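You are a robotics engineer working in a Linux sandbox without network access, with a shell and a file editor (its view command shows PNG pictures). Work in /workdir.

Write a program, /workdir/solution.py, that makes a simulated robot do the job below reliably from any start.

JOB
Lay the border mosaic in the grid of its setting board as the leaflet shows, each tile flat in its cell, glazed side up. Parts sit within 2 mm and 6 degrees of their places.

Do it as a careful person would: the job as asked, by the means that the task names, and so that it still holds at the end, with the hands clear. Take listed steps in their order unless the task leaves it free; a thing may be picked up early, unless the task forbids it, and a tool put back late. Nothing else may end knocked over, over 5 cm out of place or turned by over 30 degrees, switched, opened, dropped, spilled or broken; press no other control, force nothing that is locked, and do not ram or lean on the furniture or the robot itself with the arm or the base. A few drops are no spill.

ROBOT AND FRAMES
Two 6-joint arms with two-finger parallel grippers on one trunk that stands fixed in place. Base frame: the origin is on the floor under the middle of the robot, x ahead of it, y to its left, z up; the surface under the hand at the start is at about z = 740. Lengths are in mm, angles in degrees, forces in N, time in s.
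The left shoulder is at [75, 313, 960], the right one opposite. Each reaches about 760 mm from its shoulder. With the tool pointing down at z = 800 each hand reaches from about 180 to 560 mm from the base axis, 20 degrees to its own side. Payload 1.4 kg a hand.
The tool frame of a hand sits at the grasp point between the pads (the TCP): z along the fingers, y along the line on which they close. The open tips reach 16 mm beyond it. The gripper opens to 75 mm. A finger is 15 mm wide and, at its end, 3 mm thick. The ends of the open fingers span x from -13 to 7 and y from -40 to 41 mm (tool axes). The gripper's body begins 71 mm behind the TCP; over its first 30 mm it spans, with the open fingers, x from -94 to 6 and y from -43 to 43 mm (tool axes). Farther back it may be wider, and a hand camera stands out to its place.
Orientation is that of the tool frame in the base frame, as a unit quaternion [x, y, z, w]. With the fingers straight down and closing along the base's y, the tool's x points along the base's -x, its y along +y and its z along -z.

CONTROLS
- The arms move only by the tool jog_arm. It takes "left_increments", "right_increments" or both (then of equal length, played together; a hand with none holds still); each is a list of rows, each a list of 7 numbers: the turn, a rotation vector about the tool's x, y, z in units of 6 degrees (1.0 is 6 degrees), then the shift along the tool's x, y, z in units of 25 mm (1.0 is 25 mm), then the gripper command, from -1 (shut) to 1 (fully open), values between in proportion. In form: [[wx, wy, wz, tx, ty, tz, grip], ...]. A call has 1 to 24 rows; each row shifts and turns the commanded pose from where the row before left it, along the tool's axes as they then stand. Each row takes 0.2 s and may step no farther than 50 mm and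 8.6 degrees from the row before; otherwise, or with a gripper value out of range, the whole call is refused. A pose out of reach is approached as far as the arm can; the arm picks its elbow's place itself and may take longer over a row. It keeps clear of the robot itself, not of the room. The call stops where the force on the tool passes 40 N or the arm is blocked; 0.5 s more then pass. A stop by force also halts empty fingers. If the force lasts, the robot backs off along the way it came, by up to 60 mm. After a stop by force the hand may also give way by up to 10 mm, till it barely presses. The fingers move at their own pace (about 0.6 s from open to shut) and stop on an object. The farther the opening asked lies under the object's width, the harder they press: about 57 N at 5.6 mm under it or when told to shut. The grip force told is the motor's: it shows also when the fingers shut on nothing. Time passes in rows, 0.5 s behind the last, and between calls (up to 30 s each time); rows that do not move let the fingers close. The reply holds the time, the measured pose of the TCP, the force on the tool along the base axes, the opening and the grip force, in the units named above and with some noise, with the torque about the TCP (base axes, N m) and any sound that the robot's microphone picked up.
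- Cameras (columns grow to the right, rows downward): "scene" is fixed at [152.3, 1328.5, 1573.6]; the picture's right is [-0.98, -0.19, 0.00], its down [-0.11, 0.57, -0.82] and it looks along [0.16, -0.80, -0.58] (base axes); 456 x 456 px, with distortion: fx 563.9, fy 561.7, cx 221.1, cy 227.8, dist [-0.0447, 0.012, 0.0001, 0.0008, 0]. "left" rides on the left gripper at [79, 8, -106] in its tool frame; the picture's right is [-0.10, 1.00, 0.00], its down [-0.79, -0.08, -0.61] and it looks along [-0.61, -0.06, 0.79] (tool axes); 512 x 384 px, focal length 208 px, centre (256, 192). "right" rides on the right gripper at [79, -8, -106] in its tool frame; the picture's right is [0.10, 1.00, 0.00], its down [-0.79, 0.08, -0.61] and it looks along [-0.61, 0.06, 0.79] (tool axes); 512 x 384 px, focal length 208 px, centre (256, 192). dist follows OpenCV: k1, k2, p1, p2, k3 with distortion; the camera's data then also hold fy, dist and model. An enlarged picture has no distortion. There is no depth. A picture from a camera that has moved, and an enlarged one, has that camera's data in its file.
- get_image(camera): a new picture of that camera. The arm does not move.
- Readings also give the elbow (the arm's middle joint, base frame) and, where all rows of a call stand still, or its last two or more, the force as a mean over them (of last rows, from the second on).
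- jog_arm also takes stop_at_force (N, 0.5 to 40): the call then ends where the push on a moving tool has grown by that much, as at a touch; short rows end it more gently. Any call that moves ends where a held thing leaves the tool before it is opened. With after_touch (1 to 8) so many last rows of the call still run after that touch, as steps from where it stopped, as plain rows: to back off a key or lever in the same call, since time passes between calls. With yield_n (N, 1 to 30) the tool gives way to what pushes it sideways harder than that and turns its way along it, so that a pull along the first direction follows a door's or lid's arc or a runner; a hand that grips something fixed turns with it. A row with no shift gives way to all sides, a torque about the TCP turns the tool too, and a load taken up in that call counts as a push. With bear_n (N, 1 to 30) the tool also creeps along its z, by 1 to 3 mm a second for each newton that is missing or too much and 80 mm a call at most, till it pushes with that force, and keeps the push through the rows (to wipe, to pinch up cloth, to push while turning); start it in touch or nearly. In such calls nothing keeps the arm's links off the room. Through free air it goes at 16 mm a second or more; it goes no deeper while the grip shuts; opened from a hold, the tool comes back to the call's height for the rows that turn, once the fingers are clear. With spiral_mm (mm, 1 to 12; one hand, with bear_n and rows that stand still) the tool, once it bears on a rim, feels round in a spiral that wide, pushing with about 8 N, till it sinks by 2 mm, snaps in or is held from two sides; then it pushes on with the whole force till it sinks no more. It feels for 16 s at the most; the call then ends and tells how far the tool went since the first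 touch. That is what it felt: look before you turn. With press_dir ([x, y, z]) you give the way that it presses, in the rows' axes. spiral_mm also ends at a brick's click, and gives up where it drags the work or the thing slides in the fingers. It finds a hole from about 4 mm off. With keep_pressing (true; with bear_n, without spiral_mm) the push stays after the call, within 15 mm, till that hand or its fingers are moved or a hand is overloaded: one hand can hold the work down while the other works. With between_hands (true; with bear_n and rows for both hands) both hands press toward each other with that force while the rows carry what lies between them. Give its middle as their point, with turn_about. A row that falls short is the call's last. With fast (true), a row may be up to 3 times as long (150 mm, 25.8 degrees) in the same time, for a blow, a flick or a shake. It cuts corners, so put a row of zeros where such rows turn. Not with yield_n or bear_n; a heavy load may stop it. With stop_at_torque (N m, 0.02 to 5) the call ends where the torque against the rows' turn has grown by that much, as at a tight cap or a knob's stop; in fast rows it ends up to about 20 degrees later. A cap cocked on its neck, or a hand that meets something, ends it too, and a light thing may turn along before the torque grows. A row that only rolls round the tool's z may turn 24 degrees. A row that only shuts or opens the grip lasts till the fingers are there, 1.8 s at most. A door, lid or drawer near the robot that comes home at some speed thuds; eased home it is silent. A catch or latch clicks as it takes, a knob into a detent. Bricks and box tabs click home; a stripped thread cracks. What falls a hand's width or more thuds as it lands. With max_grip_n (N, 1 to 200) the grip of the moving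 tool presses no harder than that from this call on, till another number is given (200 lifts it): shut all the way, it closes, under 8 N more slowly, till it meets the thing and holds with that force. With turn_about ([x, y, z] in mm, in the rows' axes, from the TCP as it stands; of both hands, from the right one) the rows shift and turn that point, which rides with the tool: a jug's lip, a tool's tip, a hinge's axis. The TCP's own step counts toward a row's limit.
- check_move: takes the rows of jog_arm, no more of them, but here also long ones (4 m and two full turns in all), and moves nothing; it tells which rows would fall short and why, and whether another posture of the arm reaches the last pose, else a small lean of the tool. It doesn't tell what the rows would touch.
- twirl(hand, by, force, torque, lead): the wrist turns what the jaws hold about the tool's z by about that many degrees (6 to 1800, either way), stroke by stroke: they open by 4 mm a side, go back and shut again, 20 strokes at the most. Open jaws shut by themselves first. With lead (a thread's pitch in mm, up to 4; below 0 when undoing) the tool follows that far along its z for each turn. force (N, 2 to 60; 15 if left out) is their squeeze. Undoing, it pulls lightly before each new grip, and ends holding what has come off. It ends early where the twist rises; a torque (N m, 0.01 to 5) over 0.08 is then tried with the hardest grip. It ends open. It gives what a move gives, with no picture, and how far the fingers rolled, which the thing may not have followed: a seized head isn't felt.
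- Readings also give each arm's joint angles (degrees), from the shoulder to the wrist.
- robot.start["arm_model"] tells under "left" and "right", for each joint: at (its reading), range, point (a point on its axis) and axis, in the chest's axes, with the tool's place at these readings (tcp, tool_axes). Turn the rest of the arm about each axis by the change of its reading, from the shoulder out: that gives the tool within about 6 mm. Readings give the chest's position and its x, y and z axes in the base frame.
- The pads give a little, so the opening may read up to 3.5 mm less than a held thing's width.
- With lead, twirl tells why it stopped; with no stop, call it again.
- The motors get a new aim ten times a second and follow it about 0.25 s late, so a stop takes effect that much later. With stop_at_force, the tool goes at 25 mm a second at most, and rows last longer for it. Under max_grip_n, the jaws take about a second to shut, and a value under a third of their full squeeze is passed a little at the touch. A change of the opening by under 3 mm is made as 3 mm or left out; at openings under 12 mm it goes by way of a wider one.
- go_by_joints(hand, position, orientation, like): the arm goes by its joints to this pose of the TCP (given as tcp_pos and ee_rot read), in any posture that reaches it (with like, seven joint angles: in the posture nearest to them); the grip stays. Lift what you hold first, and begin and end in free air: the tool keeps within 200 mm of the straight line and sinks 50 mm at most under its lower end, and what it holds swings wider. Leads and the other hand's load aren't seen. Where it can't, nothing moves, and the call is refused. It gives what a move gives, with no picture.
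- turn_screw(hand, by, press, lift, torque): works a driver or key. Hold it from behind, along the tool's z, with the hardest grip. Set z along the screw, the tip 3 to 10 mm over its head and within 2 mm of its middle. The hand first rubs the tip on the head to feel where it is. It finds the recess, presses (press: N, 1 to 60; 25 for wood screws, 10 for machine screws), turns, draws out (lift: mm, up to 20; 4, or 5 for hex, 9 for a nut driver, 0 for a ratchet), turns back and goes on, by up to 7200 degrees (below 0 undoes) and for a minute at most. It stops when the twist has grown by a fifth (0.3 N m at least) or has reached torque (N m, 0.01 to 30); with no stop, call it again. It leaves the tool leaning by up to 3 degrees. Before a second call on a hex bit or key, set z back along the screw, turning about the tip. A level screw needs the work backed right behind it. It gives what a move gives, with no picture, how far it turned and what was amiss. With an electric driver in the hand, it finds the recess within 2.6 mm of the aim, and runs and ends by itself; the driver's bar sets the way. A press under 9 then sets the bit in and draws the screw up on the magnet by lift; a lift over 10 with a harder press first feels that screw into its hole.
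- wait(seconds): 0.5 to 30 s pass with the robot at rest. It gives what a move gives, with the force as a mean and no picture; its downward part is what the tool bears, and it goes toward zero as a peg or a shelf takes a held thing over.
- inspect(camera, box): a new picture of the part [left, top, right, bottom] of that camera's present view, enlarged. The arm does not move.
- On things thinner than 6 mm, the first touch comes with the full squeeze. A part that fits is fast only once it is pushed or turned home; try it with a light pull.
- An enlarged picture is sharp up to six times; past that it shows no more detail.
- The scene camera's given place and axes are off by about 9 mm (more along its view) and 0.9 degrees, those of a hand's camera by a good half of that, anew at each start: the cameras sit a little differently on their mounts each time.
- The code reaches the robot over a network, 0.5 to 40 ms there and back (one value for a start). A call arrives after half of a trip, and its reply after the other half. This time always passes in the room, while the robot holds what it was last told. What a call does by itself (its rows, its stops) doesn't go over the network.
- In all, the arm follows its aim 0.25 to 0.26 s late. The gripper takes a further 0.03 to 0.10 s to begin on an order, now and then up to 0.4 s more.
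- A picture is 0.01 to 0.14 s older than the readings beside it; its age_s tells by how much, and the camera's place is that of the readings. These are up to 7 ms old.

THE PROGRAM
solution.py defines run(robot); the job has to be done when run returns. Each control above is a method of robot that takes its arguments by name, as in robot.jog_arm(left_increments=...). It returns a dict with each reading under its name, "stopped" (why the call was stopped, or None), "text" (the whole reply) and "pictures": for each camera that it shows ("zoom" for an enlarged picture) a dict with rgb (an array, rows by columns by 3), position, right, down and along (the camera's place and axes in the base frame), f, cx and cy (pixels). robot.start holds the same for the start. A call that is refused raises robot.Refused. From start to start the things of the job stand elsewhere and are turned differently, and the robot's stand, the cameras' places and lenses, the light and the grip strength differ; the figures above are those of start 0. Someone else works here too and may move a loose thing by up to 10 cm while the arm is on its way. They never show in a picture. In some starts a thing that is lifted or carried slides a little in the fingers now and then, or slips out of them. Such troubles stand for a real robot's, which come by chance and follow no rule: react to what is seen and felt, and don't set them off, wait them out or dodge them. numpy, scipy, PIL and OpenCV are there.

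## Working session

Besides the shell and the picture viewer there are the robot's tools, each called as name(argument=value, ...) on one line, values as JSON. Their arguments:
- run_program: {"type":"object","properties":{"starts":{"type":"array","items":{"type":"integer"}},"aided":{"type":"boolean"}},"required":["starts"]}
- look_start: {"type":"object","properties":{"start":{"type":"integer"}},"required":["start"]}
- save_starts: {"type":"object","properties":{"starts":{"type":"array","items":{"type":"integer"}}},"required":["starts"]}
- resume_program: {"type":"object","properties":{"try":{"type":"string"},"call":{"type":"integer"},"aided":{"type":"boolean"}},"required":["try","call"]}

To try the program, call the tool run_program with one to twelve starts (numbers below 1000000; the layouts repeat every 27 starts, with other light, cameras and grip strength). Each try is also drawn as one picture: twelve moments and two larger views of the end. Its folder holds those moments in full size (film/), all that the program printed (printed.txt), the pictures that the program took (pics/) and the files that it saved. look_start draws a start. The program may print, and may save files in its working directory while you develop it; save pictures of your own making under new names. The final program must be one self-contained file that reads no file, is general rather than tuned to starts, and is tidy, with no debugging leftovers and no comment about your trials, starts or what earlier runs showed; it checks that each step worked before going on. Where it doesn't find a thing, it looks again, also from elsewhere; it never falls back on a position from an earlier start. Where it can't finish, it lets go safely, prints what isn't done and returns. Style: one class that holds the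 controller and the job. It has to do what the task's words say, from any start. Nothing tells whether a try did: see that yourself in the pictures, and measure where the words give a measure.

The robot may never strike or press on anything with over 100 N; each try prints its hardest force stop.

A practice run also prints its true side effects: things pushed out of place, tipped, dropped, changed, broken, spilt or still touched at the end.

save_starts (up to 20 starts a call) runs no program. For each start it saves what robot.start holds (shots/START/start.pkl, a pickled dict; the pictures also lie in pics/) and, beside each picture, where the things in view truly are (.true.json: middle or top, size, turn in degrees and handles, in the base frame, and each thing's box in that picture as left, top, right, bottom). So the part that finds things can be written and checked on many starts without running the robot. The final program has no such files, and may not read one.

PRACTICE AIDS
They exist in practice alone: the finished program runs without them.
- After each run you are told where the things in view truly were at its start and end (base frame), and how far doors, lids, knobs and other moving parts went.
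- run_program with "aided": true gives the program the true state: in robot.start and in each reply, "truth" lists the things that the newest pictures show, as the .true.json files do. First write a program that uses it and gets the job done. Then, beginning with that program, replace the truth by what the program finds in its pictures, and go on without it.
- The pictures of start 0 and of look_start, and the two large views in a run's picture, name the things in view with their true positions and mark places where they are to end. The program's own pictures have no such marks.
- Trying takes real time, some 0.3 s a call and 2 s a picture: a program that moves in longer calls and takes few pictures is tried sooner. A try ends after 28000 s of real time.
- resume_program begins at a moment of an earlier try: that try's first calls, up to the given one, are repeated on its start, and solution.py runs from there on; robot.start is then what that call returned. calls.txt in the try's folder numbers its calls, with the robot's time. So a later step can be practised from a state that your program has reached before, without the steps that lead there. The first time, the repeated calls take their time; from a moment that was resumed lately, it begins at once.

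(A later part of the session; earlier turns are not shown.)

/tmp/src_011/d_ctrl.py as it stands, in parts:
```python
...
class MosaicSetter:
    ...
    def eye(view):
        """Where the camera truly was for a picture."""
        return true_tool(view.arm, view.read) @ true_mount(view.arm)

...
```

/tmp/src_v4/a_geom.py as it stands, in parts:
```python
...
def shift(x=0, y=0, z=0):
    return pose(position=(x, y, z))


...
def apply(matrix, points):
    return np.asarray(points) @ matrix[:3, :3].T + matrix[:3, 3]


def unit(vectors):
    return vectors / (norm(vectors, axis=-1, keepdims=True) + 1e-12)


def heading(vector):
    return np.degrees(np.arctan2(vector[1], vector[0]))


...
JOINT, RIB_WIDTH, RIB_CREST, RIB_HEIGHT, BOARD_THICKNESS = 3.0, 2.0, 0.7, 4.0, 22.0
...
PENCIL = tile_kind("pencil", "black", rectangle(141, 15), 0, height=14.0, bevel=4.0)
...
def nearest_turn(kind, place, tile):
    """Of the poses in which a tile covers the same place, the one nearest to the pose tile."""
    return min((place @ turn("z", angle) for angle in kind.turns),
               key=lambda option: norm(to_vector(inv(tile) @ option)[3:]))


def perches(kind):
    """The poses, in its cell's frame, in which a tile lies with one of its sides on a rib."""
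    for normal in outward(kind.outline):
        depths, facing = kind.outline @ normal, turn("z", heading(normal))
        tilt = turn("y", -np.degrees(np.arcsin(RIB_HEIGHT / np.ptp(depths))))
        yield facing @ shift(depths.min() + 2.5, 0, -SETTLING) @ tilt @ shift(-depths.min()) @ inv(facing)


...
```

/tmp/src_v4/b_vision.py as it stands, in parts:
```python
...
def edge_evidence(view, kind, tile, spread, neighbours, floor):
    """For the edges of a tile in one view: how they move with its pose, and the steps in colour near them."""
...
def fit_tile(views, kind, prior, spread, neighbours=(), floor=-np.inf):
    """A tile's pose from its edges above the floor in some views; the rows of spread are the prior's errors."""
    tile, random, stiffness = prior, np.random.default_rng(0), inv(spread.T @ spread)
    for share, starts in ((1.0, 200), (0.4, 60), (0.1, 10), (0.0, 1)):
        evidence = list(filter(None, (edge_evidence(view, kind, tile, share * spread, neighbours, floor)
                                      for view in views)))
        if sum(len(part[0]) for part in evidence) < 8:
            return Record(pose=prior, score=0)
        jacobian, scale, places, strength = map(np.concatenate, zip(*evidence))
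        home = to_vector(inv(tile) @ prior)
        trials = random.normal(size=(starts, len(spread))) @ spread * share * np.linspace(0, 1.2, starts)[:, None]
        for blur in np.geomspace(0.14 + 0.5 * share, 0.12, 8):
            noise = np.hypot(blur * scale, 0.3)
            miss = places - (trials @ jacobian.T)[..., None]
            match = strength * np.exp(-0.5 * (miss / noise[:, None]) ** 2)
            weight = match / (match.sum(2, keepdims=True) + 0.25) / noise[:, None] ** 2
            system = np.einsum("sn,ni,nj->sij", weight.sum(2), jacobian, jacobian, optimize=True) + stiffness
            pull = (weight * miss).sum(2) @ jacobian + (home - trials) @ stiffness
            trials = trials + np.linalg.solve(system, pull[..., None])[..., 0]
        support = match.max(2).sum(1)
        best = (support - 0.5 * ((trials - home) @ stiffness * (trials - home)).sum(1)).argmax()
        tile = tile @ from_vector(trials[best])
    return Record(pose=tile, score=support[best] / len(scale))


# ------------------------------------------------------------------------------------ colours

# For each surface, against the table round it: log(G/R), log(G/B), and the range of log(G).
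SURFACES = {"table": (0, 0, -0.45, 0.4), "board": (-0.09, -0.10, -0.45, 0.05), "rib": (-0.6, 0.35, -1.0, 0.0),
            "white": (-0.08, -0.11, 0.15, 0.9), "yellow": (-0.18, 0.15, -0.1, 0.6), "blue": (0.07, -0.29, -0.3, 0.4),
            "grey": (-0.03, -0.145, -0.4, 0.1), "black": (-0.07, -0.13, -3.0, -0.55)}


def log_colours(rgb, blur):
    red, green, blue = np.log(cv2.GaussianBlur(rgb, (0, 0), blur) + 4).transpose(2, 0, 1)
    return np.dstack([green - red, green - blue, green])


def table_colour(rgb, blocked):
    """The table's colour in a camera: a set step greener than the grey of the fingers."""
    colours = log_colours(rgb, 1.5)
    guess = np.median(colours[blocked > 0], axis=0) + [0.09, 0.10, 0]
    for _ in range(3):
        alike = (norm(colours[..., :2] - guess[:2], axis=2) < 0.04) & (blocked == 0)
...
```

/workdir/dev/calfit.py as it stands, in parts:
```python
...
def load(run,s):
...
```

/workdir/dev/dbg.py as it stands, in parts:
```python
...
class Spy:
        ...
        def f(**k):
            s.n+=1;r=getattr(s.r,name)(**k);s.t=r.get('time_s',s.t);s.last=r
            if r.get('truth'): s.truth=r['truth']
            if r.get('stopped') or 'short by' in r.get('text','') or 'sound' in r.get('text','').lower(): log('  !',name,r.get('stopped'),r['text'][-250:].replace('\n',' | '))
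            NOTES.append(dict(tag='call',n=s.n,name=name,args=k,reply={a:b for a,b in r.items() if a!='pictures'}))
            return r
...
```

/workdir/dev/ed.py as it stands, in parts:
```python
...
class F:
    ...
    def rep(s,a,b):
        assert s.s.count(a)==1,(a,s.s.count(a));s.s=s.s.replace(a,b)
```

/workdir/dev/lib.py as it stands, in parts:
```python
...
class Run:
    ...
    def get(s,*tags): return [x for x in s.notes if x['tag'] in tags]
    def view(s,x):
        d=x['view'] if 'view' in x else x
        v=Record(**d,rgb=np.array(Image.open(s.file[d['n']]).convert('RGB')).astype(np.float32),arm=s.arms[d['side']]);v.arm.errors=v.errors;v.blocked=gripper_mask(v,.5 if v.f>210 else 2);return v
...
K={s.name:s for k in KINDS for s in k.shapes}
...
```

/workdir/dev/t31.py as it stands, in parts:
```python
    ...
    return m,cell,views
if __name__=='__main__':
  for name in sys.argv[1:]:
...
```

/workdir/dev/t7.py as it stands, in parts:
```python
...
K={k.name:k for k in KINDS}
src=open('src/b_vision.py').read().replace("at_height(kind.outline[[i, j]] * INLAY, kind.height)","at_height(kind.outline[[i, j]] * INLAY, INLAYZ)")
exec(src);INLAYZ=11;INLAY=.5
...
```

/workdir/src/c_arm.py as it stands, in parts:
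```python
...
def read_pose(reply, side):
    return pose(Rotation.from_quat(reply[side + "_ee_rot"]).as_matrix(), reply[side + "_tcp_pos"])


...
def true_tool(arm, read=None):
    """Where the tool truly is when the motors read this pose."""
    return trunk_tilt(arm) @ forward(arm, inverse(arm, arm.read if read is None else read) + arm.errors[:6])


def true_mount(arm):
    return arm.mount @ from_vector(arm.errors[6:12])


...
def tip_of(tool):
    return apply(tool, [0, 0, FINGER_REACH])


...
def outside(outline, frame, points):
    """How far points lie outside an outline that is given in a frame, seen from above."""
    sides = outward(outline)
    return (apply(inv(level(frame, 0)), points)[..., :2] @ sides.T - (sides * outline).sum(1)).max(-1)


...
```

View /workdir/pics/z.png

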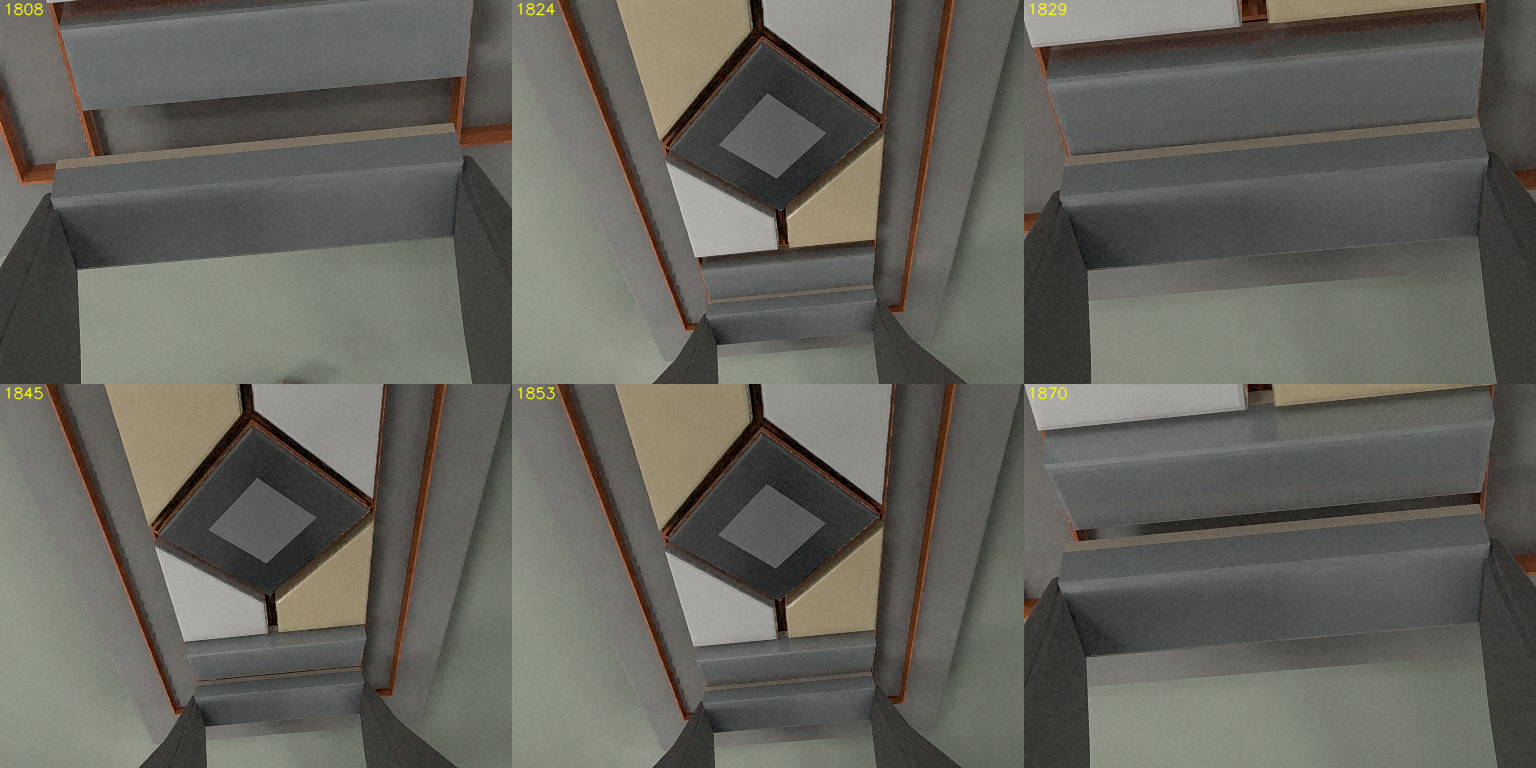

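```bash
cd /workdir && cat > dev/t37.py <<'EOF'
exec(open('/workdir/dev/lib.py').read())
R=Run(sys.argv[1]);a,b=int(sys.argv[2]),int(sys.argv[3]);arm=R.arms['left'];arm.errors=R.get('map')[0]['errors'][0]
reg={x['n']:x for x in R.get('register')};q0=None;cmd=0;prev=None
for x in R.get('call'):
    r=x['reply']
    if not a<=x['n']<=b: continue
    if 'left_tcp_pos' in r and x['name']!='inspect':
        T=true_tool(arm,read_pose(r,'left'));p=tip_of(T)-arm.base;rad=norm(p[:2]);t=np.array([-p[1],p[0],0])/rad
        q=np.radians(heading(p))*rad if q0 is None else np.radians(heading(p))*rad0
        if q0 is None: q0=q;rad0=rad
        rows=x['args'].get('left_increments');d=T[:3,:3]@(np.sum(rows,0)[3:6]*25)@t if rows else 0;cmd+=d
        print(x['n'],x['name'][:4],len(rows) if rows else ' ',f'step {d:5.2f} cmd {cmd:6.2f} motor {q-q0:6.2f}  F {np.dot(r["left_contact_force"],t):5.1f}')
    if x['n'] in reg and reg[x['n']]['ribs'] is not None and q0 is not None:
        g=reg[x['n']];e=(g['view']['eye']@g['ribs']@g['cell'])[:3,3]-(g['board']@g['cell'])[:3,3]
        print('                                      link',round(q-q0-e@t,2),'gap',round(-e@t,2))
EOF
python3 dev/t37.py 024_start12 1807 1870; python3 dev/t37.py 024_start12 1612 1674
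```

```text
1807 wait   step  0.00 cmd   0.00 motor   0.00  F   0.1
                                      link -0.32 gap -0.32
1810 jog_ 1 step  2.21 cmd   2.21 motor   2.30  F  -0.0
1811 jog_ 1 step  0.90 cmd   3.11 motor   3.11  F   0.3
1812 jog_ 1 step  0.44 cmd   3.55 motor   2.36  F   0.4
1813 jog_ 3 step  1.68 cmd   5.23 motor   6.37  F  -0.3
1814 jog_ 1 step -1.56 cmd   3.67 motor   4.35  F  -0.1
1815 jog_ 1 step -0.28 cmd   3.39 motor   4.35  F   0.6
1816 jog_ 1 step -0.29 cmd   3.10 motor   4.69  F  -0.4
1817 jog_ 1 step -0.52 cmd   2.58 motor   4.71  F   0.7
1818 jog_ 1 step -0.54 cmd   2.04 motor   4.30  F  -0.9
1819 wait   step  0.00 cmd   2.04 motor   4.30  F   0.2
                                      link 5.37 gap 1.07
1821 jog_ 1 step -1.14 cmd   0.89 motor   3.47  F   0.2
1822 jog_ 1 step -0.62 cmd   0.27 motor   2.71  F   0.6
1823 wait   step  0.00 cmd   0.27 motor   2.79  F   0.1
                                      link 4.34 gap 1.55
1825 jog_ 1 step -0.50 cmd  -0.23 motor   2.50  F   0.8
1826 jog_ 1 step -0.30 cmd  -0.53 motor   2.29  F   1.3
1827 wait   step  0.00 cmd  -0.53 motor   2.20  F   0.2
                                      link 6.0 gap 3.79
1830 jog_ 1 step -1.60 cmd  -2.13 motor   1.00  F  -0.0
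1831 jog_ 1 step -0.86 cmd  -2.99 motor  -0.89  F   1.2
1832 jog_ 1 step  0.38 cmd  -2.61 motor  -0.70  F  -0.5
1833 jog_ 1 step  0.19 cmd  -2.42 motor  -1.47  F  -0.2
1834 jog_ 1 step  0.65 cmd  -1.77 motor  -1.00  F  -0.5
1835 jog_ 1 step  0.35 cmd  -1.42 motor  -0.85  F  -0.5
1836 wait   step  0.00 cmd  -1.42 motor  -0.65  F  -0.3
                                      link -0.43 gap 0.22
1838 jog_ 1 step  2.47 cmd   1.05 motor   1.02  F  -0.4
1839 jog_ 1 step  1.34 cmd   2.39 motor   3.09  F  -0.2
1840 wait   step  0.00 cmd   2.39 motor   3.09  F  -0.9
                                      link 1.47 gap -1.62
1842 jog_ 1 step  1.19 cmd   3.58 motor   3.36  F  -0.8
1843 jog_ 1 step  1.05 cmd   4.63 motor   5.12  F   0.3
1844 wait   step  0.00 cmd   4.63 motor   5.12  F  -0.3
                                      link 3.76 gap -1.36
1847 jog_ 1 step -0.05 cmd   4.58 motor   4.07  F  -0.5
1848 jog_ 1 step  0.69 cmd   5.26 motor   5.18  F   0.5
1849 jog_ 1 step  0.00 cmd   5.27 motor   5.70  F  -0.3
1850 jog_ 1 step -0.28 cmd   4.98 motor   5.46  F  -0.0
1851 jog_ 1 step -0.14 cmd   4.84 motor   5.46  F   0.4
1852 wait   step  0.00 cmd   4.84 motor   5.55  F  -0.2
                                      link 5.61 gap 0.06
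1854 jog_ 1 step -1.15 cmd   3.69 motor   3.63  F  -0.4
1855 jog_ 1 step  0.06 cmd   3.76 motor   4.14  F  -0.7
1856 jog_ 1 step -0.26 cmd   3.50 motor   4.46  F   0.2
1857 jog_ 1 step -0.44 cmd   3.06 motor   3.25  F  -0.8
1858 jog_ 1 step  0.32 cmd   3.38 motor   3.24  F  -0.8
1859 jog_ 1 step  0.34 cmd   3.73 motor   3.70  F   0.7
1860 wait   step  0.00 cmd   3.73 motor   3.75  F   1.0
                                      link 3.47 gap -0.28
1862 jog_ 1 step  0.27 cmd   4.00 motor   4.25  F  -0.4
1863 jog_ 1 step -0.08 cmd   3.92 motor   4.73  F  -0.0
1864 jog_ 1 step -0.39 cmd   3.53 motor   4.82  F  -0.6
1865 jog_ 1 step -0.44 cmd   3.08 motor   4.16  F   0.1
1866 jog_ 1 step  0.01 cmd   3.10 motor   3.56  F  -0.4
1867 jog_ 1 step  0.34 cmd   3.43 motor   4.81  F  -0.3
1868 wait   step  0.00 cmd   3.43 motor   4.73  F  -0.4
                                      link 3.65 gap -1.08
1612 jog_ 3 step -0.91 cmd  -0.91 motor   0.00  F   0.3
1613 jog_ 1 step  0.24 cmd  -0.67 motor  -0.73  F   1.1
1614 jog_ 1 step  0.75 cmd   0.08 motor  -0.09  F  -0.3
1615 jog_ 1 step  0.27 cmd   0.35 motor   0.31  F   0.3
1616 jog_ 1 step -0.05 cmd   0.30 motor   0.09  F  -0.3
1617 jog_ 1 step  0.00 cmd   0.30 motor  -0.27  F  -0.6
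1618 jog_ 20 step -423.15 cmd -422.86 motor -437.33  F   0.4
1619 wait   step  0.00 cmd -422.86 motor -437.25  F   0.1
                                      link -438.4 gap -1.15
1622 jog_ 1 step  1.34 cmd -421.52 motor -436.41  F   0.9
1623 jog_ 3 step  0.76 cmd -420.76 motor -435.22  F  -0.4
1624 jog_ 1 step -0.48 cmd -421.24 motor -435.44  F   0.8
1625 jog_ 1 step -0.30 cmd -421.54 motor -435.36  F  -0.8
1626 jog_ 1 step -0.34 cmd -421.88 motor -435.77  F  -0.9
1627 jog_ 1 step -0.03 cmd -421.90 motor -435.88  F  -0.1
1628 wait   step  0.00 cmd -421.90 motor -435.66  F  -0.2
                                      link -435.03 gap 0.64
1630 jog_ 1 step -1.27 cmd -423.17 motor -436.29  F  -0.6
1631 jog_ 1 step -0.82 cmd -423.99 motor -437.23  F  -1.2
1632 wait   step  0.00 cmd -423.99 motor -437.81  F   0.9
1633 wait   step  0.00 cmd -423.99 motor -437.81  F   0.3
                                      link -437.2 gap 0.61
1635 jog_ 1 step  0.30 cmd -423.69 motor -438.24  F   0.5
1636 jog_ 1 step  0.64 cmd -423.04 motor -437.76  F   0.1
1637 jog_ 1 step  0.30 cmd -422.74 motor -437.44  F  -0.2
1638 wait   step  0.00 cmd -422.74 motor -437.42  F  -0.2
                                      link -437.61 gap -0.19
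1641 jog_ 1 step  0.46 cmd -422.28 motor -437.37  F  -0.6
1642 jog_ 1 step  0.43 cmd -421.85 motor -436.82  F  -0.1
1643 jog_ 1 step  0.01 cmd -421.84 motor -436.98  F  -0.9
1644 jog_ 1 step  0.08 cmd -421.76 motor -436.51  F  -0.5
1645 jog_ 1 step -0.21 cmd -421.98 motor -436.69  F   0.1
1646 jog_ 1 step -0.12 cmd -422.09 motor -437.10  F   0.6
1647 wait   step  0.00 cmd -422.09 motor -437.04  F   0.9
                                      link -437.77 gap -0.73
1649 jog_ 1 step  0.45 cmd -421.64 motor -436.76  F  -0.5
1650 jog_ 1 step  0.27 cmd -421.38 motor -436.24  F   0.1
1651 jog_ 1 step -0.11 cmd -421.49 motor -436.10  F   0.7
1652 jog_ 1 step -0.19 cmd -421.68 motor -435.81  F   0.4
1653 jog_ 1 step -0.42 cmd -422.10 motor -436.47  F   0.6
1654 jog_ 1 step  0.10 cmd -422.01 motor -436.10  F  -0.7
1655 wait   step  0.00 cmd -422.01 motor -436.10  F  -0.7
                                      link -436.91 gap -0.81
1657 jog_ 1 step -0.18 cmd -422.18 motor -436.14  F   1.1
1658 jog_ 1 step -0.12 cmd -422.30 motor -436.53  F   0.9
1659 jog_ 1 step  0.20 cmd -422.10 motor -436.31  F  -0.0
1660 jog_ 1 step -0.01 cmd -422.11 motor -436.18  F   1.2
1661 jog_ 1 step -0.07 cmd -422.18 motor -436.35  F   0.6
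1662 jog_ 1 step  0.01 cmd -422.18 motor -436.38  F   0.5
1663 wait   step  0.00 cmd -422.18 motor -436.38  F   0.2
                                      link -437.89 gap -1.52
1666 jog_ 1 step  0.54 cmd -421.64 motor -435.44  F  -1.0
1667 jog_ 1 step -0.19 cmd -421.83 motor -435.68  F  -0.3
1668 jog_ 1 step -0.01 cmd -421.84 motor -436.29  F  -0.1
1669 jog_ 1 step  0.43 cmd -421.40 motor -435.92  F  -0.7
1670 jog_ 1 step  0.19 cmd -421.21 motor -435.82  F  -0.3
1671 jog_ 1 step  0.11 cmd -421.10 motor -435.79  F  -0.0
1672 wait   step  0.00 cmd -421.10 motor -435.79  F  -0.4
                                      link -437.1 gap -1.31
```

```bash
cd /workdir && cat > dev/t38.py <<'EOF'
exec(open('/workdir/dev/lib.py').read())
import os
X=[];per={}
for d in sorted(glob.glob('runs/0[12]*_start*')):
    name=os.path.basename(d)
    if int(name[:3])<15 or not os.path.exists(d+'/notes.pkl'): continue
    N=pickle.load(open(d+'/notes.pkl','rb'))['notes'];seq=[];seqs=[];w=None
    for x in N:
        if x['tag']=='locate' or x['tag']=='examine': seq=[];seqs.append(seq)
        if x['tag']=='register' and x['ribs'] is not None and x['view']['width']<69:
            c=(x['board']@x['cell'])[:3,3];e=(x['view']['eye']@x['ribs']@x['cell'])[:3,3]-c;r=unit((c-[60,300,919])*[1,1,0]);t=np.array([-r[1],r[0],0])
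            seq.append([e@t,e@r,e[2]])
    D=[]
    for s in seqs:
        s=np.array(s)
        for i in range(2,len(s)): X.append([s[i],s[i-1],s[:i-1].mean(0),s[i-2]]);D.append(s[i]-s[i-1])
    if D: print(name,len(D),np.std(D,0),np.abs(D).max(0))
X=np.array(X);print(len(X))
for k in range(3):
    y=X[:,0,k]-X[:,1,k];a=X[:,2,k]-X[:,1,k];c=(a@y)/(a@a);print(k,'weight on older mean',c,y.std(),(y-c*a).std())
EOF
python3 dev/t38.py
```

```text
015_start4 17 [0.5  0.14 0.27] [1.15 0.28 0.56]
019_start4 89 [0.69 0.82 0.53] [1.96 2.53 2.43]
021_start10 15 [0.59 5.67 0.25] [ 1.28 10.78  0.42]
022_start0 9 [0.63 0.21 0.12] [1.44 0.41 0.29]
022_start10 25 [0.47 0.15 0.18] [1.28 0.32 0.53]
023_start12 46 [1.05 0.35 0.44] [3.11 1.03 1.65]
023_start4 12 [0.63 0.09 0.12] [1.41 0.16 0.24]
024_start12 88 [0.97 0.29 0.35] [3.57 1.34 2.01]
024_start4 55 [0.77 0.21 0.23] [1.69 0.6  0.58]
356
0 weight on older mean 0.22926186978459503 0.8127431525249157 0.7850113781137724
1 weight on older mean 1.247605704534142 1.252395203131814 0.6674283244410716
2 weight on older mean 0.2908631191281758 0.37728884796283707 0.3599076034768895
```

```bash
cd /workdir && cat > dev/t39.py <<'EOF'
exec(open('/workdir/dev/lib.py').read())
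def pairs(R):
    regs=[]
    for x in R.get('register','examine'):
        if x['tag']=='register':
            if x['ribs'] is not None: regs.append(x)
        else:
            vs=[]
            for g in regs[-len(x['views']):]:
                v=R.view(g);v.eye=inv(g['ribs']);vs.append(v)
            yield x,vs
tight,loose=np.diag([0.4,0.4,0.6,0.6,0.6,0.8]),np.diag([1.2,1.2,1.5,3,3,2])
def stats(vs,kind,target,others):
    a=fit_tile(vs,kind,target,tight,others,RIB_HEIGHT)
    P=[fit_tile(vs,kind,target@p,loose,others,RIB_HEIGHT) for p in perches(kind)]
    up=[f.score for f in P if apply(f.pose,kind.foot)[:,2].max()>1.6]
    return a.score,max(up+[0])
if __name__=='__main__':
  for name in sys.argv[1:]:
    R=Run(name)
    for x,vs in pairs(R):
        if x['n']>2450: break
        laid=[(K[k],t) for k,t in x['laid']];kind=K[x['kind']];t0=time.process_time()
        target=nearest_turn(kind,x['cell'],x['fit'])@shift(z=-.8);high=apply(x['fit'],kind.foot)[:,2].max()>1.6
        s=stats(vs,kind,target,laid);print(name,x['n'],'SELF','UP' if high else 'down',kind.name.replace(' ','_'),'%.2f %.2f %.2f'%(*s,s[1]-s[0]))
        for k,t in laid:
            if outside(kind.outline,x['cell'],apply(t,k.rim)).min()<6:
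                s=stats(vs,k,t,[o for o in laid if o[1] is not t]+[(kind,x['fit'])]);print(name,x['n'],'NB','down',k.name.replace(' ','_'),'%.2f %.2f %.2f'%(*s,s[1]-s[0]),t[:2,3].round(),flush=True)
        print('cpu',round(time.process_time()-t0,1))
EOF
export OMP_NUM_THREADS=1; python3 dev/t39.py 024_start12 > /tmp/a12.txt & python3 dev/t39.py 024_start4 > /tmp/a4.txt; wait; cat /tmp/a12.txt /tmp/a4.txt | grep UP; echo; cat /tmp/a12.txt /tmp/a4.txt | grep down | sort -k8 -n -r | head -24; cat /tmp/a12.txt /tmp/a4.txt | grep down | wc -l;  cat /tmp/a12.txt /tmp/a4.txt | grep down | sort -k6 -n | head -12; grep cpu /tmp/a12.txt | tr '\n' ' '
```

```text
024_start12 1056 SELF UP yellow_corner 0.35 0.65 0.29
024_start12 1123 SELF UP yellow_corner 0.37 0.61 0.23
024_start12 1269 SELF UP yellow_corner 0.41 0.72 0.31
024_start12 1357 SELF UP wide_bar 0.42 0.54 0.12
024_start12 1568 SELF UP narrow_bar 0.43 0.62 0.19
024_start12 1685 SELF UP narrow_bar 0.40 0.53 0.13
024_start12 1699 SELF UP narrow_bar 0.34 0.65 0.31
024_start12 1880 SELF UP narrow_bar 0.28 0.52 0.24
024_start12 2071 SELF UP pencil 0.53 0.55 0.03
024_start12 2234 SELF UP pencil 0.54 0.58 0.03
024_start12 2414 SELF UP pencil 0.47 0.49 0.01
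024_start12 2429 SELF UP pencil 0.18 0.27 0.09
024_start12 2446 SELF UP pencil 0.20 0.38 0.19
024_start4 1122 SELF UP wide_bar 0.40 0.60 0.20
024_start4 1346 SELF UP narrow_bar 0.35 0.58 0.23
024_start4 1878 SELF UP narrow_bar 0.42 0.57 0.15
024_start4 2115 SELF UP pencil 0.48 0.50 0.02
024_start4 2132 SELF UP pencil 0.46 0.47 0.01
024_start4 2147 SELF UP pencil 0.50 0.51 0.01

024_start12 2429 NB down narrow_bar 0.00 0.34 0.34 [112.   0.]
024_start12 2326 NB down narrow_bar 0.27 0.54 0.27 [112.   0.]
024_start12 2446 NB down yellow_corner 0.51 0.75 0.24 [89. 19.]
024_start12 2446 NB down white_corner 0.30 0.53 0.23 [41. 19.]
024_start4 2050 NB down narrow_bar 0.40 0.56 0.17 [-9. -0.]
024_start12 2414 NB down yellow_corner 0.62 0.78 0.16 [89. 19.]
024_start12 2326 NB down wide_bar 0.55 0.70 0.16 [14.  0.]
024_start12 1895 NB down narrow_bar 0.35 0.50 0.15 [112.   0.]
024_start4 2166 NB down narrow_bar 0.41 0.55 0.14 [-9. -0.]
024_start4 2132 NB down narrow_bar 0.41 0.54 0.13 [-9. -0.]
024_start12 1880 NB down narrow_bar 0.38 0.51 0.13 [112.   0.]
024_start12 2326 NB down narrow_bar 0.43 0.55 0.12 [-10.  -0.]
024_start4 2147 NB down narrow_bar 0.46 0.56 0.10 [-9. -0.]
024_start12 2071 NB down narrow_bar 0.53 0.63 0.10 [-29.   0.]
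024_start4 2115 NB down narrow_bar 0.53 0.62 0.09 [131.   0.]
024_start12 2234 NB down wide_bar 0.52 0.62 0.09 [14.  0.]
024_start4 2147 NB down narrow_bar 0.51 0.59 0.08 [113.   0.]
024_start12 2429 NB down yellow_corner 0.61 0.69 0.08 [89. 19.]
024_start12 2249 NB down wide_bar 0.54 0.62 0.08 [14.  0.]
024_start4 2147 NB down narrow_bar 0.56 0.64 0.07 [131.   0.]
024_start12 1685 NB down yellow_corner 0.50 0.57 0.07 [89. 19.]
024_start4 2050 NB down wide_bar 0.63 0.70 0.06 [14. -0.]
024_start12 2446 NB down narrow_bar 0.52 0.57 0.06 [-10.  -0.]
024_start4 2166 NB down narrow_bar 0.55 0.60 0.05 [131.   0.]
230
024_start12 2071 NB down wide_bar 0.00 0.00 0.00 [-127.   -0.]
024_start12 2414 NB down narrow_bar 0.00 0.00 0.00 [112.   0.]
024_start12 2414 NB down narrow_bar 0.00 0.00 0.00 [132.   0.]
024_start12 2429 NB down narrow_bar 0.00 0.00 0.00 [132.   0.]
024_start12 2429 NB down narrow_bar 0.00 0.34 0.34 [112.   0.]
024_start12 2446 NB down narrow_bar 0.00 0.00 0.00 [112.   0.]
024_start12 2446 NB down narrow_bar 0.00 0.00 0.00 [132.   0.]
024_start4 1945 NB down narrow_bar 0.00 0.00 0.00 [-9. -0.]
024_start4 2050 NB down narrow_bar 0.00 0.00 0.00 [131.   0.]
024_start12 2326 NB down narrow_bar 0.27 0.54 0.27 [112.   0.]
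024_start12 2446 NB down white_corner 0.30 0.53 0.23 [41. 19.]
024_start12 1895 NB down narrow_bar 0.35 0.50 0.15 [112.   0.]
cpu 0.6 cpu 0.6 cpu 0.9 cpu 0.8 cpu 0.9 cpu 0.9 cpu 1.6 cpu 1.7 cpu 1.5 cpu 1.6 cpu 1.7 cpu 1.6 cpu 1.7 cpu 1.2 cpu 1.3 cpu 1.2 cpu 1.3 cpu 1.5 cpu 1.4 cpu 1.3 cpu 1.2 cpu 1.2 cpu 1.0 cpu 1.0 cpu 3.8 cpu 4.1 cpu 4.8 cpu 4.8 cpu 4.6 cpu 4.5 cpu 4.7 cpu 4.5 
```

```bash
cd /workdir && cat > /tmp/e.py <<'EOF'
exec(open('dev/ed.py').read())
with F('src/b_vision.py') as f:
    f.rep('''    return Record(pose=tile, score=support[best] / len(scale))

''','''    return Record(pose=tile, score=support[best] / len(scale))


def slide_to_ends(views, kind, tile, reach, neighbours=(), floor=-np.inf):
    """A pencil looks the same all along: how far it has to slide lengthwise for its ends to show best."""
    def support(move):
        evidence = (edge_evidence(view, kind, tile @ shift(move), np.zeros((1, 6)), neighbours, floor) for view in views)
        total = -abs(move) / reach - 1.5 * (abs(move) > 1)
        for jacobian, scale, places, strength in filter(None, evidence):
            match = (strength * np.exp(-0.5 * (places / (0.5 * scale[:, None])) ** 2)).max(1)
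            total += (match - 0.3) @ (abs(jacobian[:, 0]) > 0.2 * scale)
        return total

    if DEBUG is not None: DEBUG[:] = [support(m) for m in range(-reach, reach + 1)]  # debug
    move = max(range(-reach, reach + 1), key=support) if kind.upright is PENCIL else 0
    return move if abs(move) > 1 else 0


DEBUG = None  # debug

''')
EOF
python3 /tmp/e.py; cat > dev/t40.py <<'EOF'
exec(open('/workdir/dev/lib.py').read())
import os
DEBUG=[]
for d in sorted(glob.glob('runs/0[12]*_start*')):
    name=os.path.basename(d)
    if name[:3] not in sys.argv[1:] or not os.path.exists(d+'/notes.pkl'): continue
    R=Run(name)
    for x in R.get('locate','load','examine'):
        if not x['kind'].startswith('pencil') or x['n']>2450: continue
        k=K[x.get('shape',x['kind'])];t0=time.process_time();extra=()
        if x['tag']=='examine':
            vs=[R.view(v) for v in x['views']];B=x.get('board',np.eye(4));tile=B@x['fit'];extra=([(K[a],B@t) for a,t in x['laid']],B[2,3]+RIB_HEIGHT)
        else:
            vs=[R.view(x)];tile=x['fit']
            if x['tag']=='load': vs[0].eye=true_mount(vs[0].arm)
        m=slide_to_ends(vs,k,tile,25,*extra);D=np.array(DEBUG);far=np.where(abs(np.arange(-25,26))>1,D,-99)
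        print(name,x['n'],x['tag'],k.name,'move',m,'here %.1f'%D[24:27].max(),'else %.1f at %d'%(far.max(),far.argmax()-25),'<<<<' if m else '')
EOF
export OMP_NUM_THREADS=1; python3 dev/t40.py 019 020 021 022 > /tmp/a.txt 2>&1 & python3 dev/t40.py 023 024 > /tmp/b.txt 2>&1; wait; cat /tmp/a.txt /tmp/b.txt
```

```text
019_start4 1548 locate pencil move 0 here 5.4 else 1.4 at -3 
019_start4 1558 load pencil move 0 here 3.5 else -1.5 at -2 
019_start4 1567 load pencil move 0 here 5.0 else 2.7 at 3 
019_start4 1577 examine pencil move 0 here 3.3 else 1.8 at 2 
019_start4 1587 locate pencil move 0 here 1.4 else -1.9 at -10 
019_start4 1596 load pencil move 0 here 1.7 else -1.8 at -8 
019_start4 1611 load pencil move 0 here 3.0 else -1.8 at -5 
019_start4 1632 load pencil move 0 here 3.1 else -0.9 at -2 
019_start4 1655 load pencil move 0 here 3.1 else -1.1 at -2 
019_start4 1672 load pencil move 0 here 2.9 else -1.9 at -9 
019_start4 1683 load pencil move 0 here 3.1 else -0.5 at -2 
019_start4 1704 load pencil move 0 here 3.0 else -1.3 at -2 
019_start4 1714 examine pencil move 4 here 2.1 else 2.4 at 4 <<<<
019_start4 1736 examine pencil move 0 here 7.3 else 0.7 at 3 
019_start4 1754 examine pencil move 0 here 4.1 else -0.4 at 2 
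019_start4 1763 locate pencil move 6 here -1.0 else 3.9 at 6 <<<<
019_start4 1780 locate pencil move -12 here -2.0 else -2.0 at -12 <<<<
019_start4 1786 load pencil move -2 here 0.5 else 1.7 at -2 <<<<
019_start4 1815 load pencil move 0 here 3.9 else 0.9 at -4 
019_start4 1840 load pencil move 0 here 2.4 else 0.1 at 6 
019_start4 1849 load pencil move 0 here 3.4 else 1.3 at -3 
019_start4 1864 load pencil move -4 here -1.5 else 0.1 at -4 <<<<
019_start4 1864 load pencil move 4 here -1.5 else -0.3 at 4 <<<<
019_start4 1877 locate pencil move 0 here -1.5 else -2.1 at -11 
019_start4 1884 load pencil move -5 here -0.8 else -0.6 at -5 <<<<
019_start4 1914 load pencil move 0 here 1.2 else -1.2 at 7 
019_start4 1914 load pencil move 0 here 1.2 else -0.0 at 4 
019_start4 1927 locate pencil move 0 here -1.1 else -2.0 at -12 
019_start4 1937 load pencil move 0 here 0.7 else -0.8 at 2 
019_start4 1964 load pencil move 0 here 3.1 else 0.7 at 3 
019_start4 1988 load pencil move 0 here -0.1 else -0.8 at 2 
019_start4 1998 load pencil move 0 here 1.7 else 0.1 at -2 
019_start4 2018 load pencil move 0 here 1.9 else 0.9 at -2 
019_start4 2029 load pencil move 0 here 0.9 else -0.7 at 3 
019_start4 2040 load pencil move 0 here 1.7 else -0.4 at 3 
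019_start4 2050 examine pencil move 0 here 4.0 else -0.3 at 3 
019_start4 2066 examine pencil move 0 here 4.5 else 1.1 at 2 
019_start4 2083 examine pencil move 2 here 1.3 else 2.0 at 2 <<<<
019_start4 2099 examine pencil move 0 here 1.8 else 0.2 at 2 
019_start4 2115 examine pencil move 0 here 3.1 else 2.7 at -2 
019_start4 2130 examine pencil move 0 here 3.2 else 0.1 at -2 
019_start4 2146 examine pencil move 0 here 3.5 else -0.0 at 2 
019_start4 2159 examine pencil move 0 here 1.9 else 1.7 at 2 
019_start4 2176 examine pencil move 0 here 1.5 else 1.5 at 4 
019_start4 2193 examine pencil move 4 here 1.1 else 2.3 at 4 <<<<
019_start4 2209 examine pencil move 3 here 1.5 else 1.8 at 3 <<<<
019_start4 2225 examine pencil move 2 here -0.1 else 0.7 at 2 <<<<
019_start4 2241 examine pencil move 5 here 0.3 else 1.6 at 5 <<<<
019_start4 2256 examine pencil move 0 here 3.2 else 2.2 at -2 
019_start4 2272 examine pencil move 0 here 2.8 else 0.3 at -3 
020_start10 86 locate pencil move 0 here 1.8 else -2.0 at 13 
020_start10 100 locate pencil move 0 here 1.5 else -2.1 at 15 
021_start0 69 locate pencil move 0 here 3.4 else -1.3 at 2 
022_start0 69 locate pencil move 0 here 2.0 else -1.6 at 2 
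022_start0 89 locate pencil on its side move -6 here -2.0 else 0.1 at -6 <<<<
022_start0 93 locate pencil move 0 here 3.5 else -2.0 at 2 
022_start0 117 locate pencil on its side move 0 here 6.3 else 0.8 at 2 
022_start0 140 locate pencil on its side move 0 here 4.4 else 0.1 at -8 
022_start0 202 locate pencil move 0 here 6.7 else 2.8 at 2 
022_start0 227 locate pencil on its side move 0 here 5.6 else -0.4 at -9 
022_start0 248 locate pencil on its side move 2 here 1.0 else 2.3 at 2 <<<<
022_start10 1128 locate pencil move -3 here 0.1 else 1.0 at -3 <<<<
022_start10 1139 load pencil move 0 here 4.8 else -0.4 at 6 
022_start10 1148 load pencil move 0 here 5.4 else 2.3 at 3 
022_start10 1160 examine pencil move 0 here 4.9 else -0.2 at 3 
022_start10 1168 locate pencil move -8 here -2.1 else 2.2 at -8 <<<<
022_start10 1175 load pencil move 0 here 4.4 else -0.1 at -2 
022_start10 1202 load pencil move 0 here 4.9 else 2.6 at 4 
022_start10 1212 examine pencil move 0 here 5.3 else -0.6 at 2 
022_start10 1221 locate pencil move 0 here -0.0 else -0.8 at -2 
022_start10 1229 load pencil move 0 here 5.1 else -1.0 at -2 
022_start10 1246 load pencil move 0 here 5.4 else 2.8 at 3 
022_start10 1258 examine pencil move 0 here 4.6 else -0.8 at 3 
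022_start10 1284 locate pencil move 0 here 6.2 else -0.9 at -3 
022_start10 1308 locate pencil move 0 here 1.5 else -1.6 at 2 
022_start10 1317 load pencil move 0 here 1.6 else -1.2 at -2 
022_start10 1341 load pencil move 0 here 1.5 else -1.6 at -2 
022_start10 1353 examine pencil move 0 here 2.7 else -1.7 at 2 
023_start0 68 locate pencil move 0 here 3.3 else -1.3 at 2 
023_start0 90 locate pencil on its side move 0 here 3.8 else -1.1 at 10 
023_start0 112 locate pencil on its side move 0 here 4.5 else -1.1 at 2 
023_start0 141 locate pencil move -13 here -2.4 else 0.1 at -13 <<<<
023_start0 177 locate pencil on its side move 0 here 2.0 else -0.9 at -13 
023_start0 205 locate pencil on its side move 0 here 3.3 else -0.7 at -3 
023_start0 378 locate pencil move 0 here 6.7 else 3.2 at 2 
023_start0 402 locate pencil on its side move 0 here 6.6 else 3.9 at -2 
023_start0 426 locate pencil on its side move 0 here 3.7 else 0.3 at 2 
023_start0 448 locate pencil on its side move 0 here 5.0 else 1.3 at 5 
023_start12 1699 locate pencil move -14 here -1.4 else 0.5 at -14 <<<<
023_start12 1719 locate pencil move 0 here -0.4 else -0.5 at -5 
023_start12 1729 load pencil move -4 here -0.5 else 2.7 at -4 <<<<
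023_start12 1749 load pencil move -2 here 1.2 else 3.2 at -2 <<<<
023_start12 1754 load pencil move -2 here 0.7 else 3.1 at -2 <<<<
023_start12 1765 examine pencil move 0 here 4.7 else 2.7 at 3 
023_start12 1780 examine pencil move 0 here 6.9 else 1.0 at 2 
023_start12 1846 locate pencil move 0 here 4.2 else -0.4 at 2 
023_start12 1862 locate pencil move 0 here 3.1 else -0.3 at 2 
023_start12 1878 locate pencil move 0 here 4.8 else 2.1 at -3 
023_start12 1884 load pencil move 0 here 5.0 else 1.2 at 3 
023_start12 1896 load pencil move 0 here 5.3 else 0.2 at 2 
023_start12 1913 load pencil move 0 here 5.2 else 1.3 at 2 
023_start12 1918 load pencil move 0 here 5.5 else 1.6 at 2 
023_start12 1928 examine pencil move 0 here 6.8 else 1.1 at 3 
023_start12 1955 locate pencil move 0 here 0.6 else 0.1 at -4 
024_start12 1908 locate pencil move -16 here -1.8 else -0.6 at -16 <<<<
024_start12 1929 locate pencil move -6 here -0.8 else 0.7 at -6 <<<<
024_start12 1938 load pencil move -5 here 0.5 else 1.8 at -5 <<<<
024_start12 1946 load pencil move -3 here 1.6 else 3.7 at -3 <<<<
024_start12 1960 load pencil move 0 here 5.0 else 2.2 at -2 
024_start12 1970 load pencil move -5 here 3.2 else 3.5 at -5 <<<<
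024_start12 1979 load pencil move -3 here 0.8 else 2.4 at -3 <<<<
024_start12 1986 load pencil move 0 here 5.3 else 3.8 at -6 
024_start12 1995 load pencil move -3 here 0.8 else 2.6 at -3 <<<<
024_start12 2003 load pencil move 0 here 3.9 else 2.8 at -5 
024_start12 2014 load pencil move -3 here 0.6 else 1.2 at -3 <<<<
024_start12 2071 examine pencil move 0 here 6.7 else 0.7 at 2 
024_start12 2086 examine pencil move 0 here 3.9 else 0.3 at 2 
024_start12 2099 locate pencil move 3 here 0.7 else 4.0 at 3 <<<<
024_start12 2119 locate pencil move -6 here -0.9 else 0.4 at -6 <<<<
024_start12 2128 load pencil move -5 here -0.1 else 2.1 at -5 <<<<
024_start12 2143 load pencil move 0 here 4.2 else 3.4 at -6 
024_start12 2148 load pencil move 0 here 4.3 else 1.6 at -6 
024_start12 2157 load pencil move 0 here 3.9 else 1.5 at -5 
024_start12 2163 load pencil move -7 here -0.4 else 2.6 at -7 <<<<
024_start12 2172 load pencil move -6 here -0.7 else 1.7 at -6 <<<<
024_start12 2181 load pencil move -7 here 1.6 else 3.7 at -7 <<<<
024_start12 2198 load pencil move -3 here -0.6 else 1.1 at -3 <<<<
024_start12 2207 load pencil move -5 here -0.6 else 1.9 at -5 <<<<
024_start12 2234 examine pencil move 0 here 6.4 else -0.5 at 2 
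024_start12 2249 examine pencil move 0 here 4.9 else 0.6 at 2 
024_start12 2293 locate pencil move 0 here 4.0 else 1.6 at -3 
024_start12 2300 load pencil move 0 here 5.7 else -0.6 at 3 
024_start12 2316 load pencil move 0 here 6.6 else 0.1 at 2 
024_start12 2326 examine pencil move 0 here 7.0 else 1.1 at 2 
024_start12 2350 locate pencil move -10 here -1.8 else 2.4 at -10 <<<<
024_start12 2360 load pencil move -10 here -1.6 else 0.5 at -10 <<<<
024_start12 2383 load pencil move 0 here 4.8 else -1.1 at 4 
024_start12 2386 load pencil move -10 here -1.6 else 1.1 at -10 <<<<
024_start12 2414 examine pencil move -12 here 3.4 else 3.8 at -12 <<<<
024_start12 2429 examine pencil move -12 here -3.5 else 4.5 at -12 <<<<
024_start12 2446 examine pencil move 0 here 6.8 else 1.4 at -2 
024_start4 1904 locate pencil move -3 here -0.0 else 3.4 at -3 <<<<
024_start4 1911 load pencil move 0 here 4.6 else 2.1 at 8 
024_start4 1935 load pencil move 0 here 5.2 else 3.4 at 3 
024_start4 1945 examine pencil move 0 here 6.4 else 0.1 at 3 
024_start4 1957 locate pencil move 0 here 1.1 else -1.9 at -10 
024_start4 1966 load pencil move 0 here 0.0 else -1.6 at -2 
024_start4 1985 load pencil move 0 here 0.0 else -1.6 at -2 
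024_start4 1990 load pencil move 0 here 0.0 else -1.6 at -2 
024_start4 2000 examine pencil move 0 here 5.7 else -0.1 at -3 
024_start4 2009 locate pencil move 0 here 1.2 else -1.0 at 3 
024_start4 2018 load pencil move 0 here 0.0 else -1.6 at 2 
024_start4 2040 load pencil move 0 here 1.9 else -1.6 at 2 
024_start4 2050 examine pencil move 0 here 7.1 else 0.7 at -3 
024_start4 2061 locate pencil move 9 here -2.6 else 2.3 at 9 <<<<
024_start4 2073 load pencil move 9 here -1.3 else 1.7 at 9 <<<<
024_start4 2080 load pencil move 0 here 3.8 else -0.8 at -4 
024_start4 2083 load pencil move 9 here -0.2 else 2.4 at 9 <<<<
024_start4 2115 examine pencil move 12 here 2.4 else 3.7 at 12 <<<<
024_start4 2132 examine pencil move 8 here 1.3 else 2.8 at 8 <<<<
024_start4 2147 examine pencil move 9 here 1.5 else 4.0 at 9 <<<<
024_start4 2166 examine pencil move 0 here 6.5 else 0.3 at -2 
```

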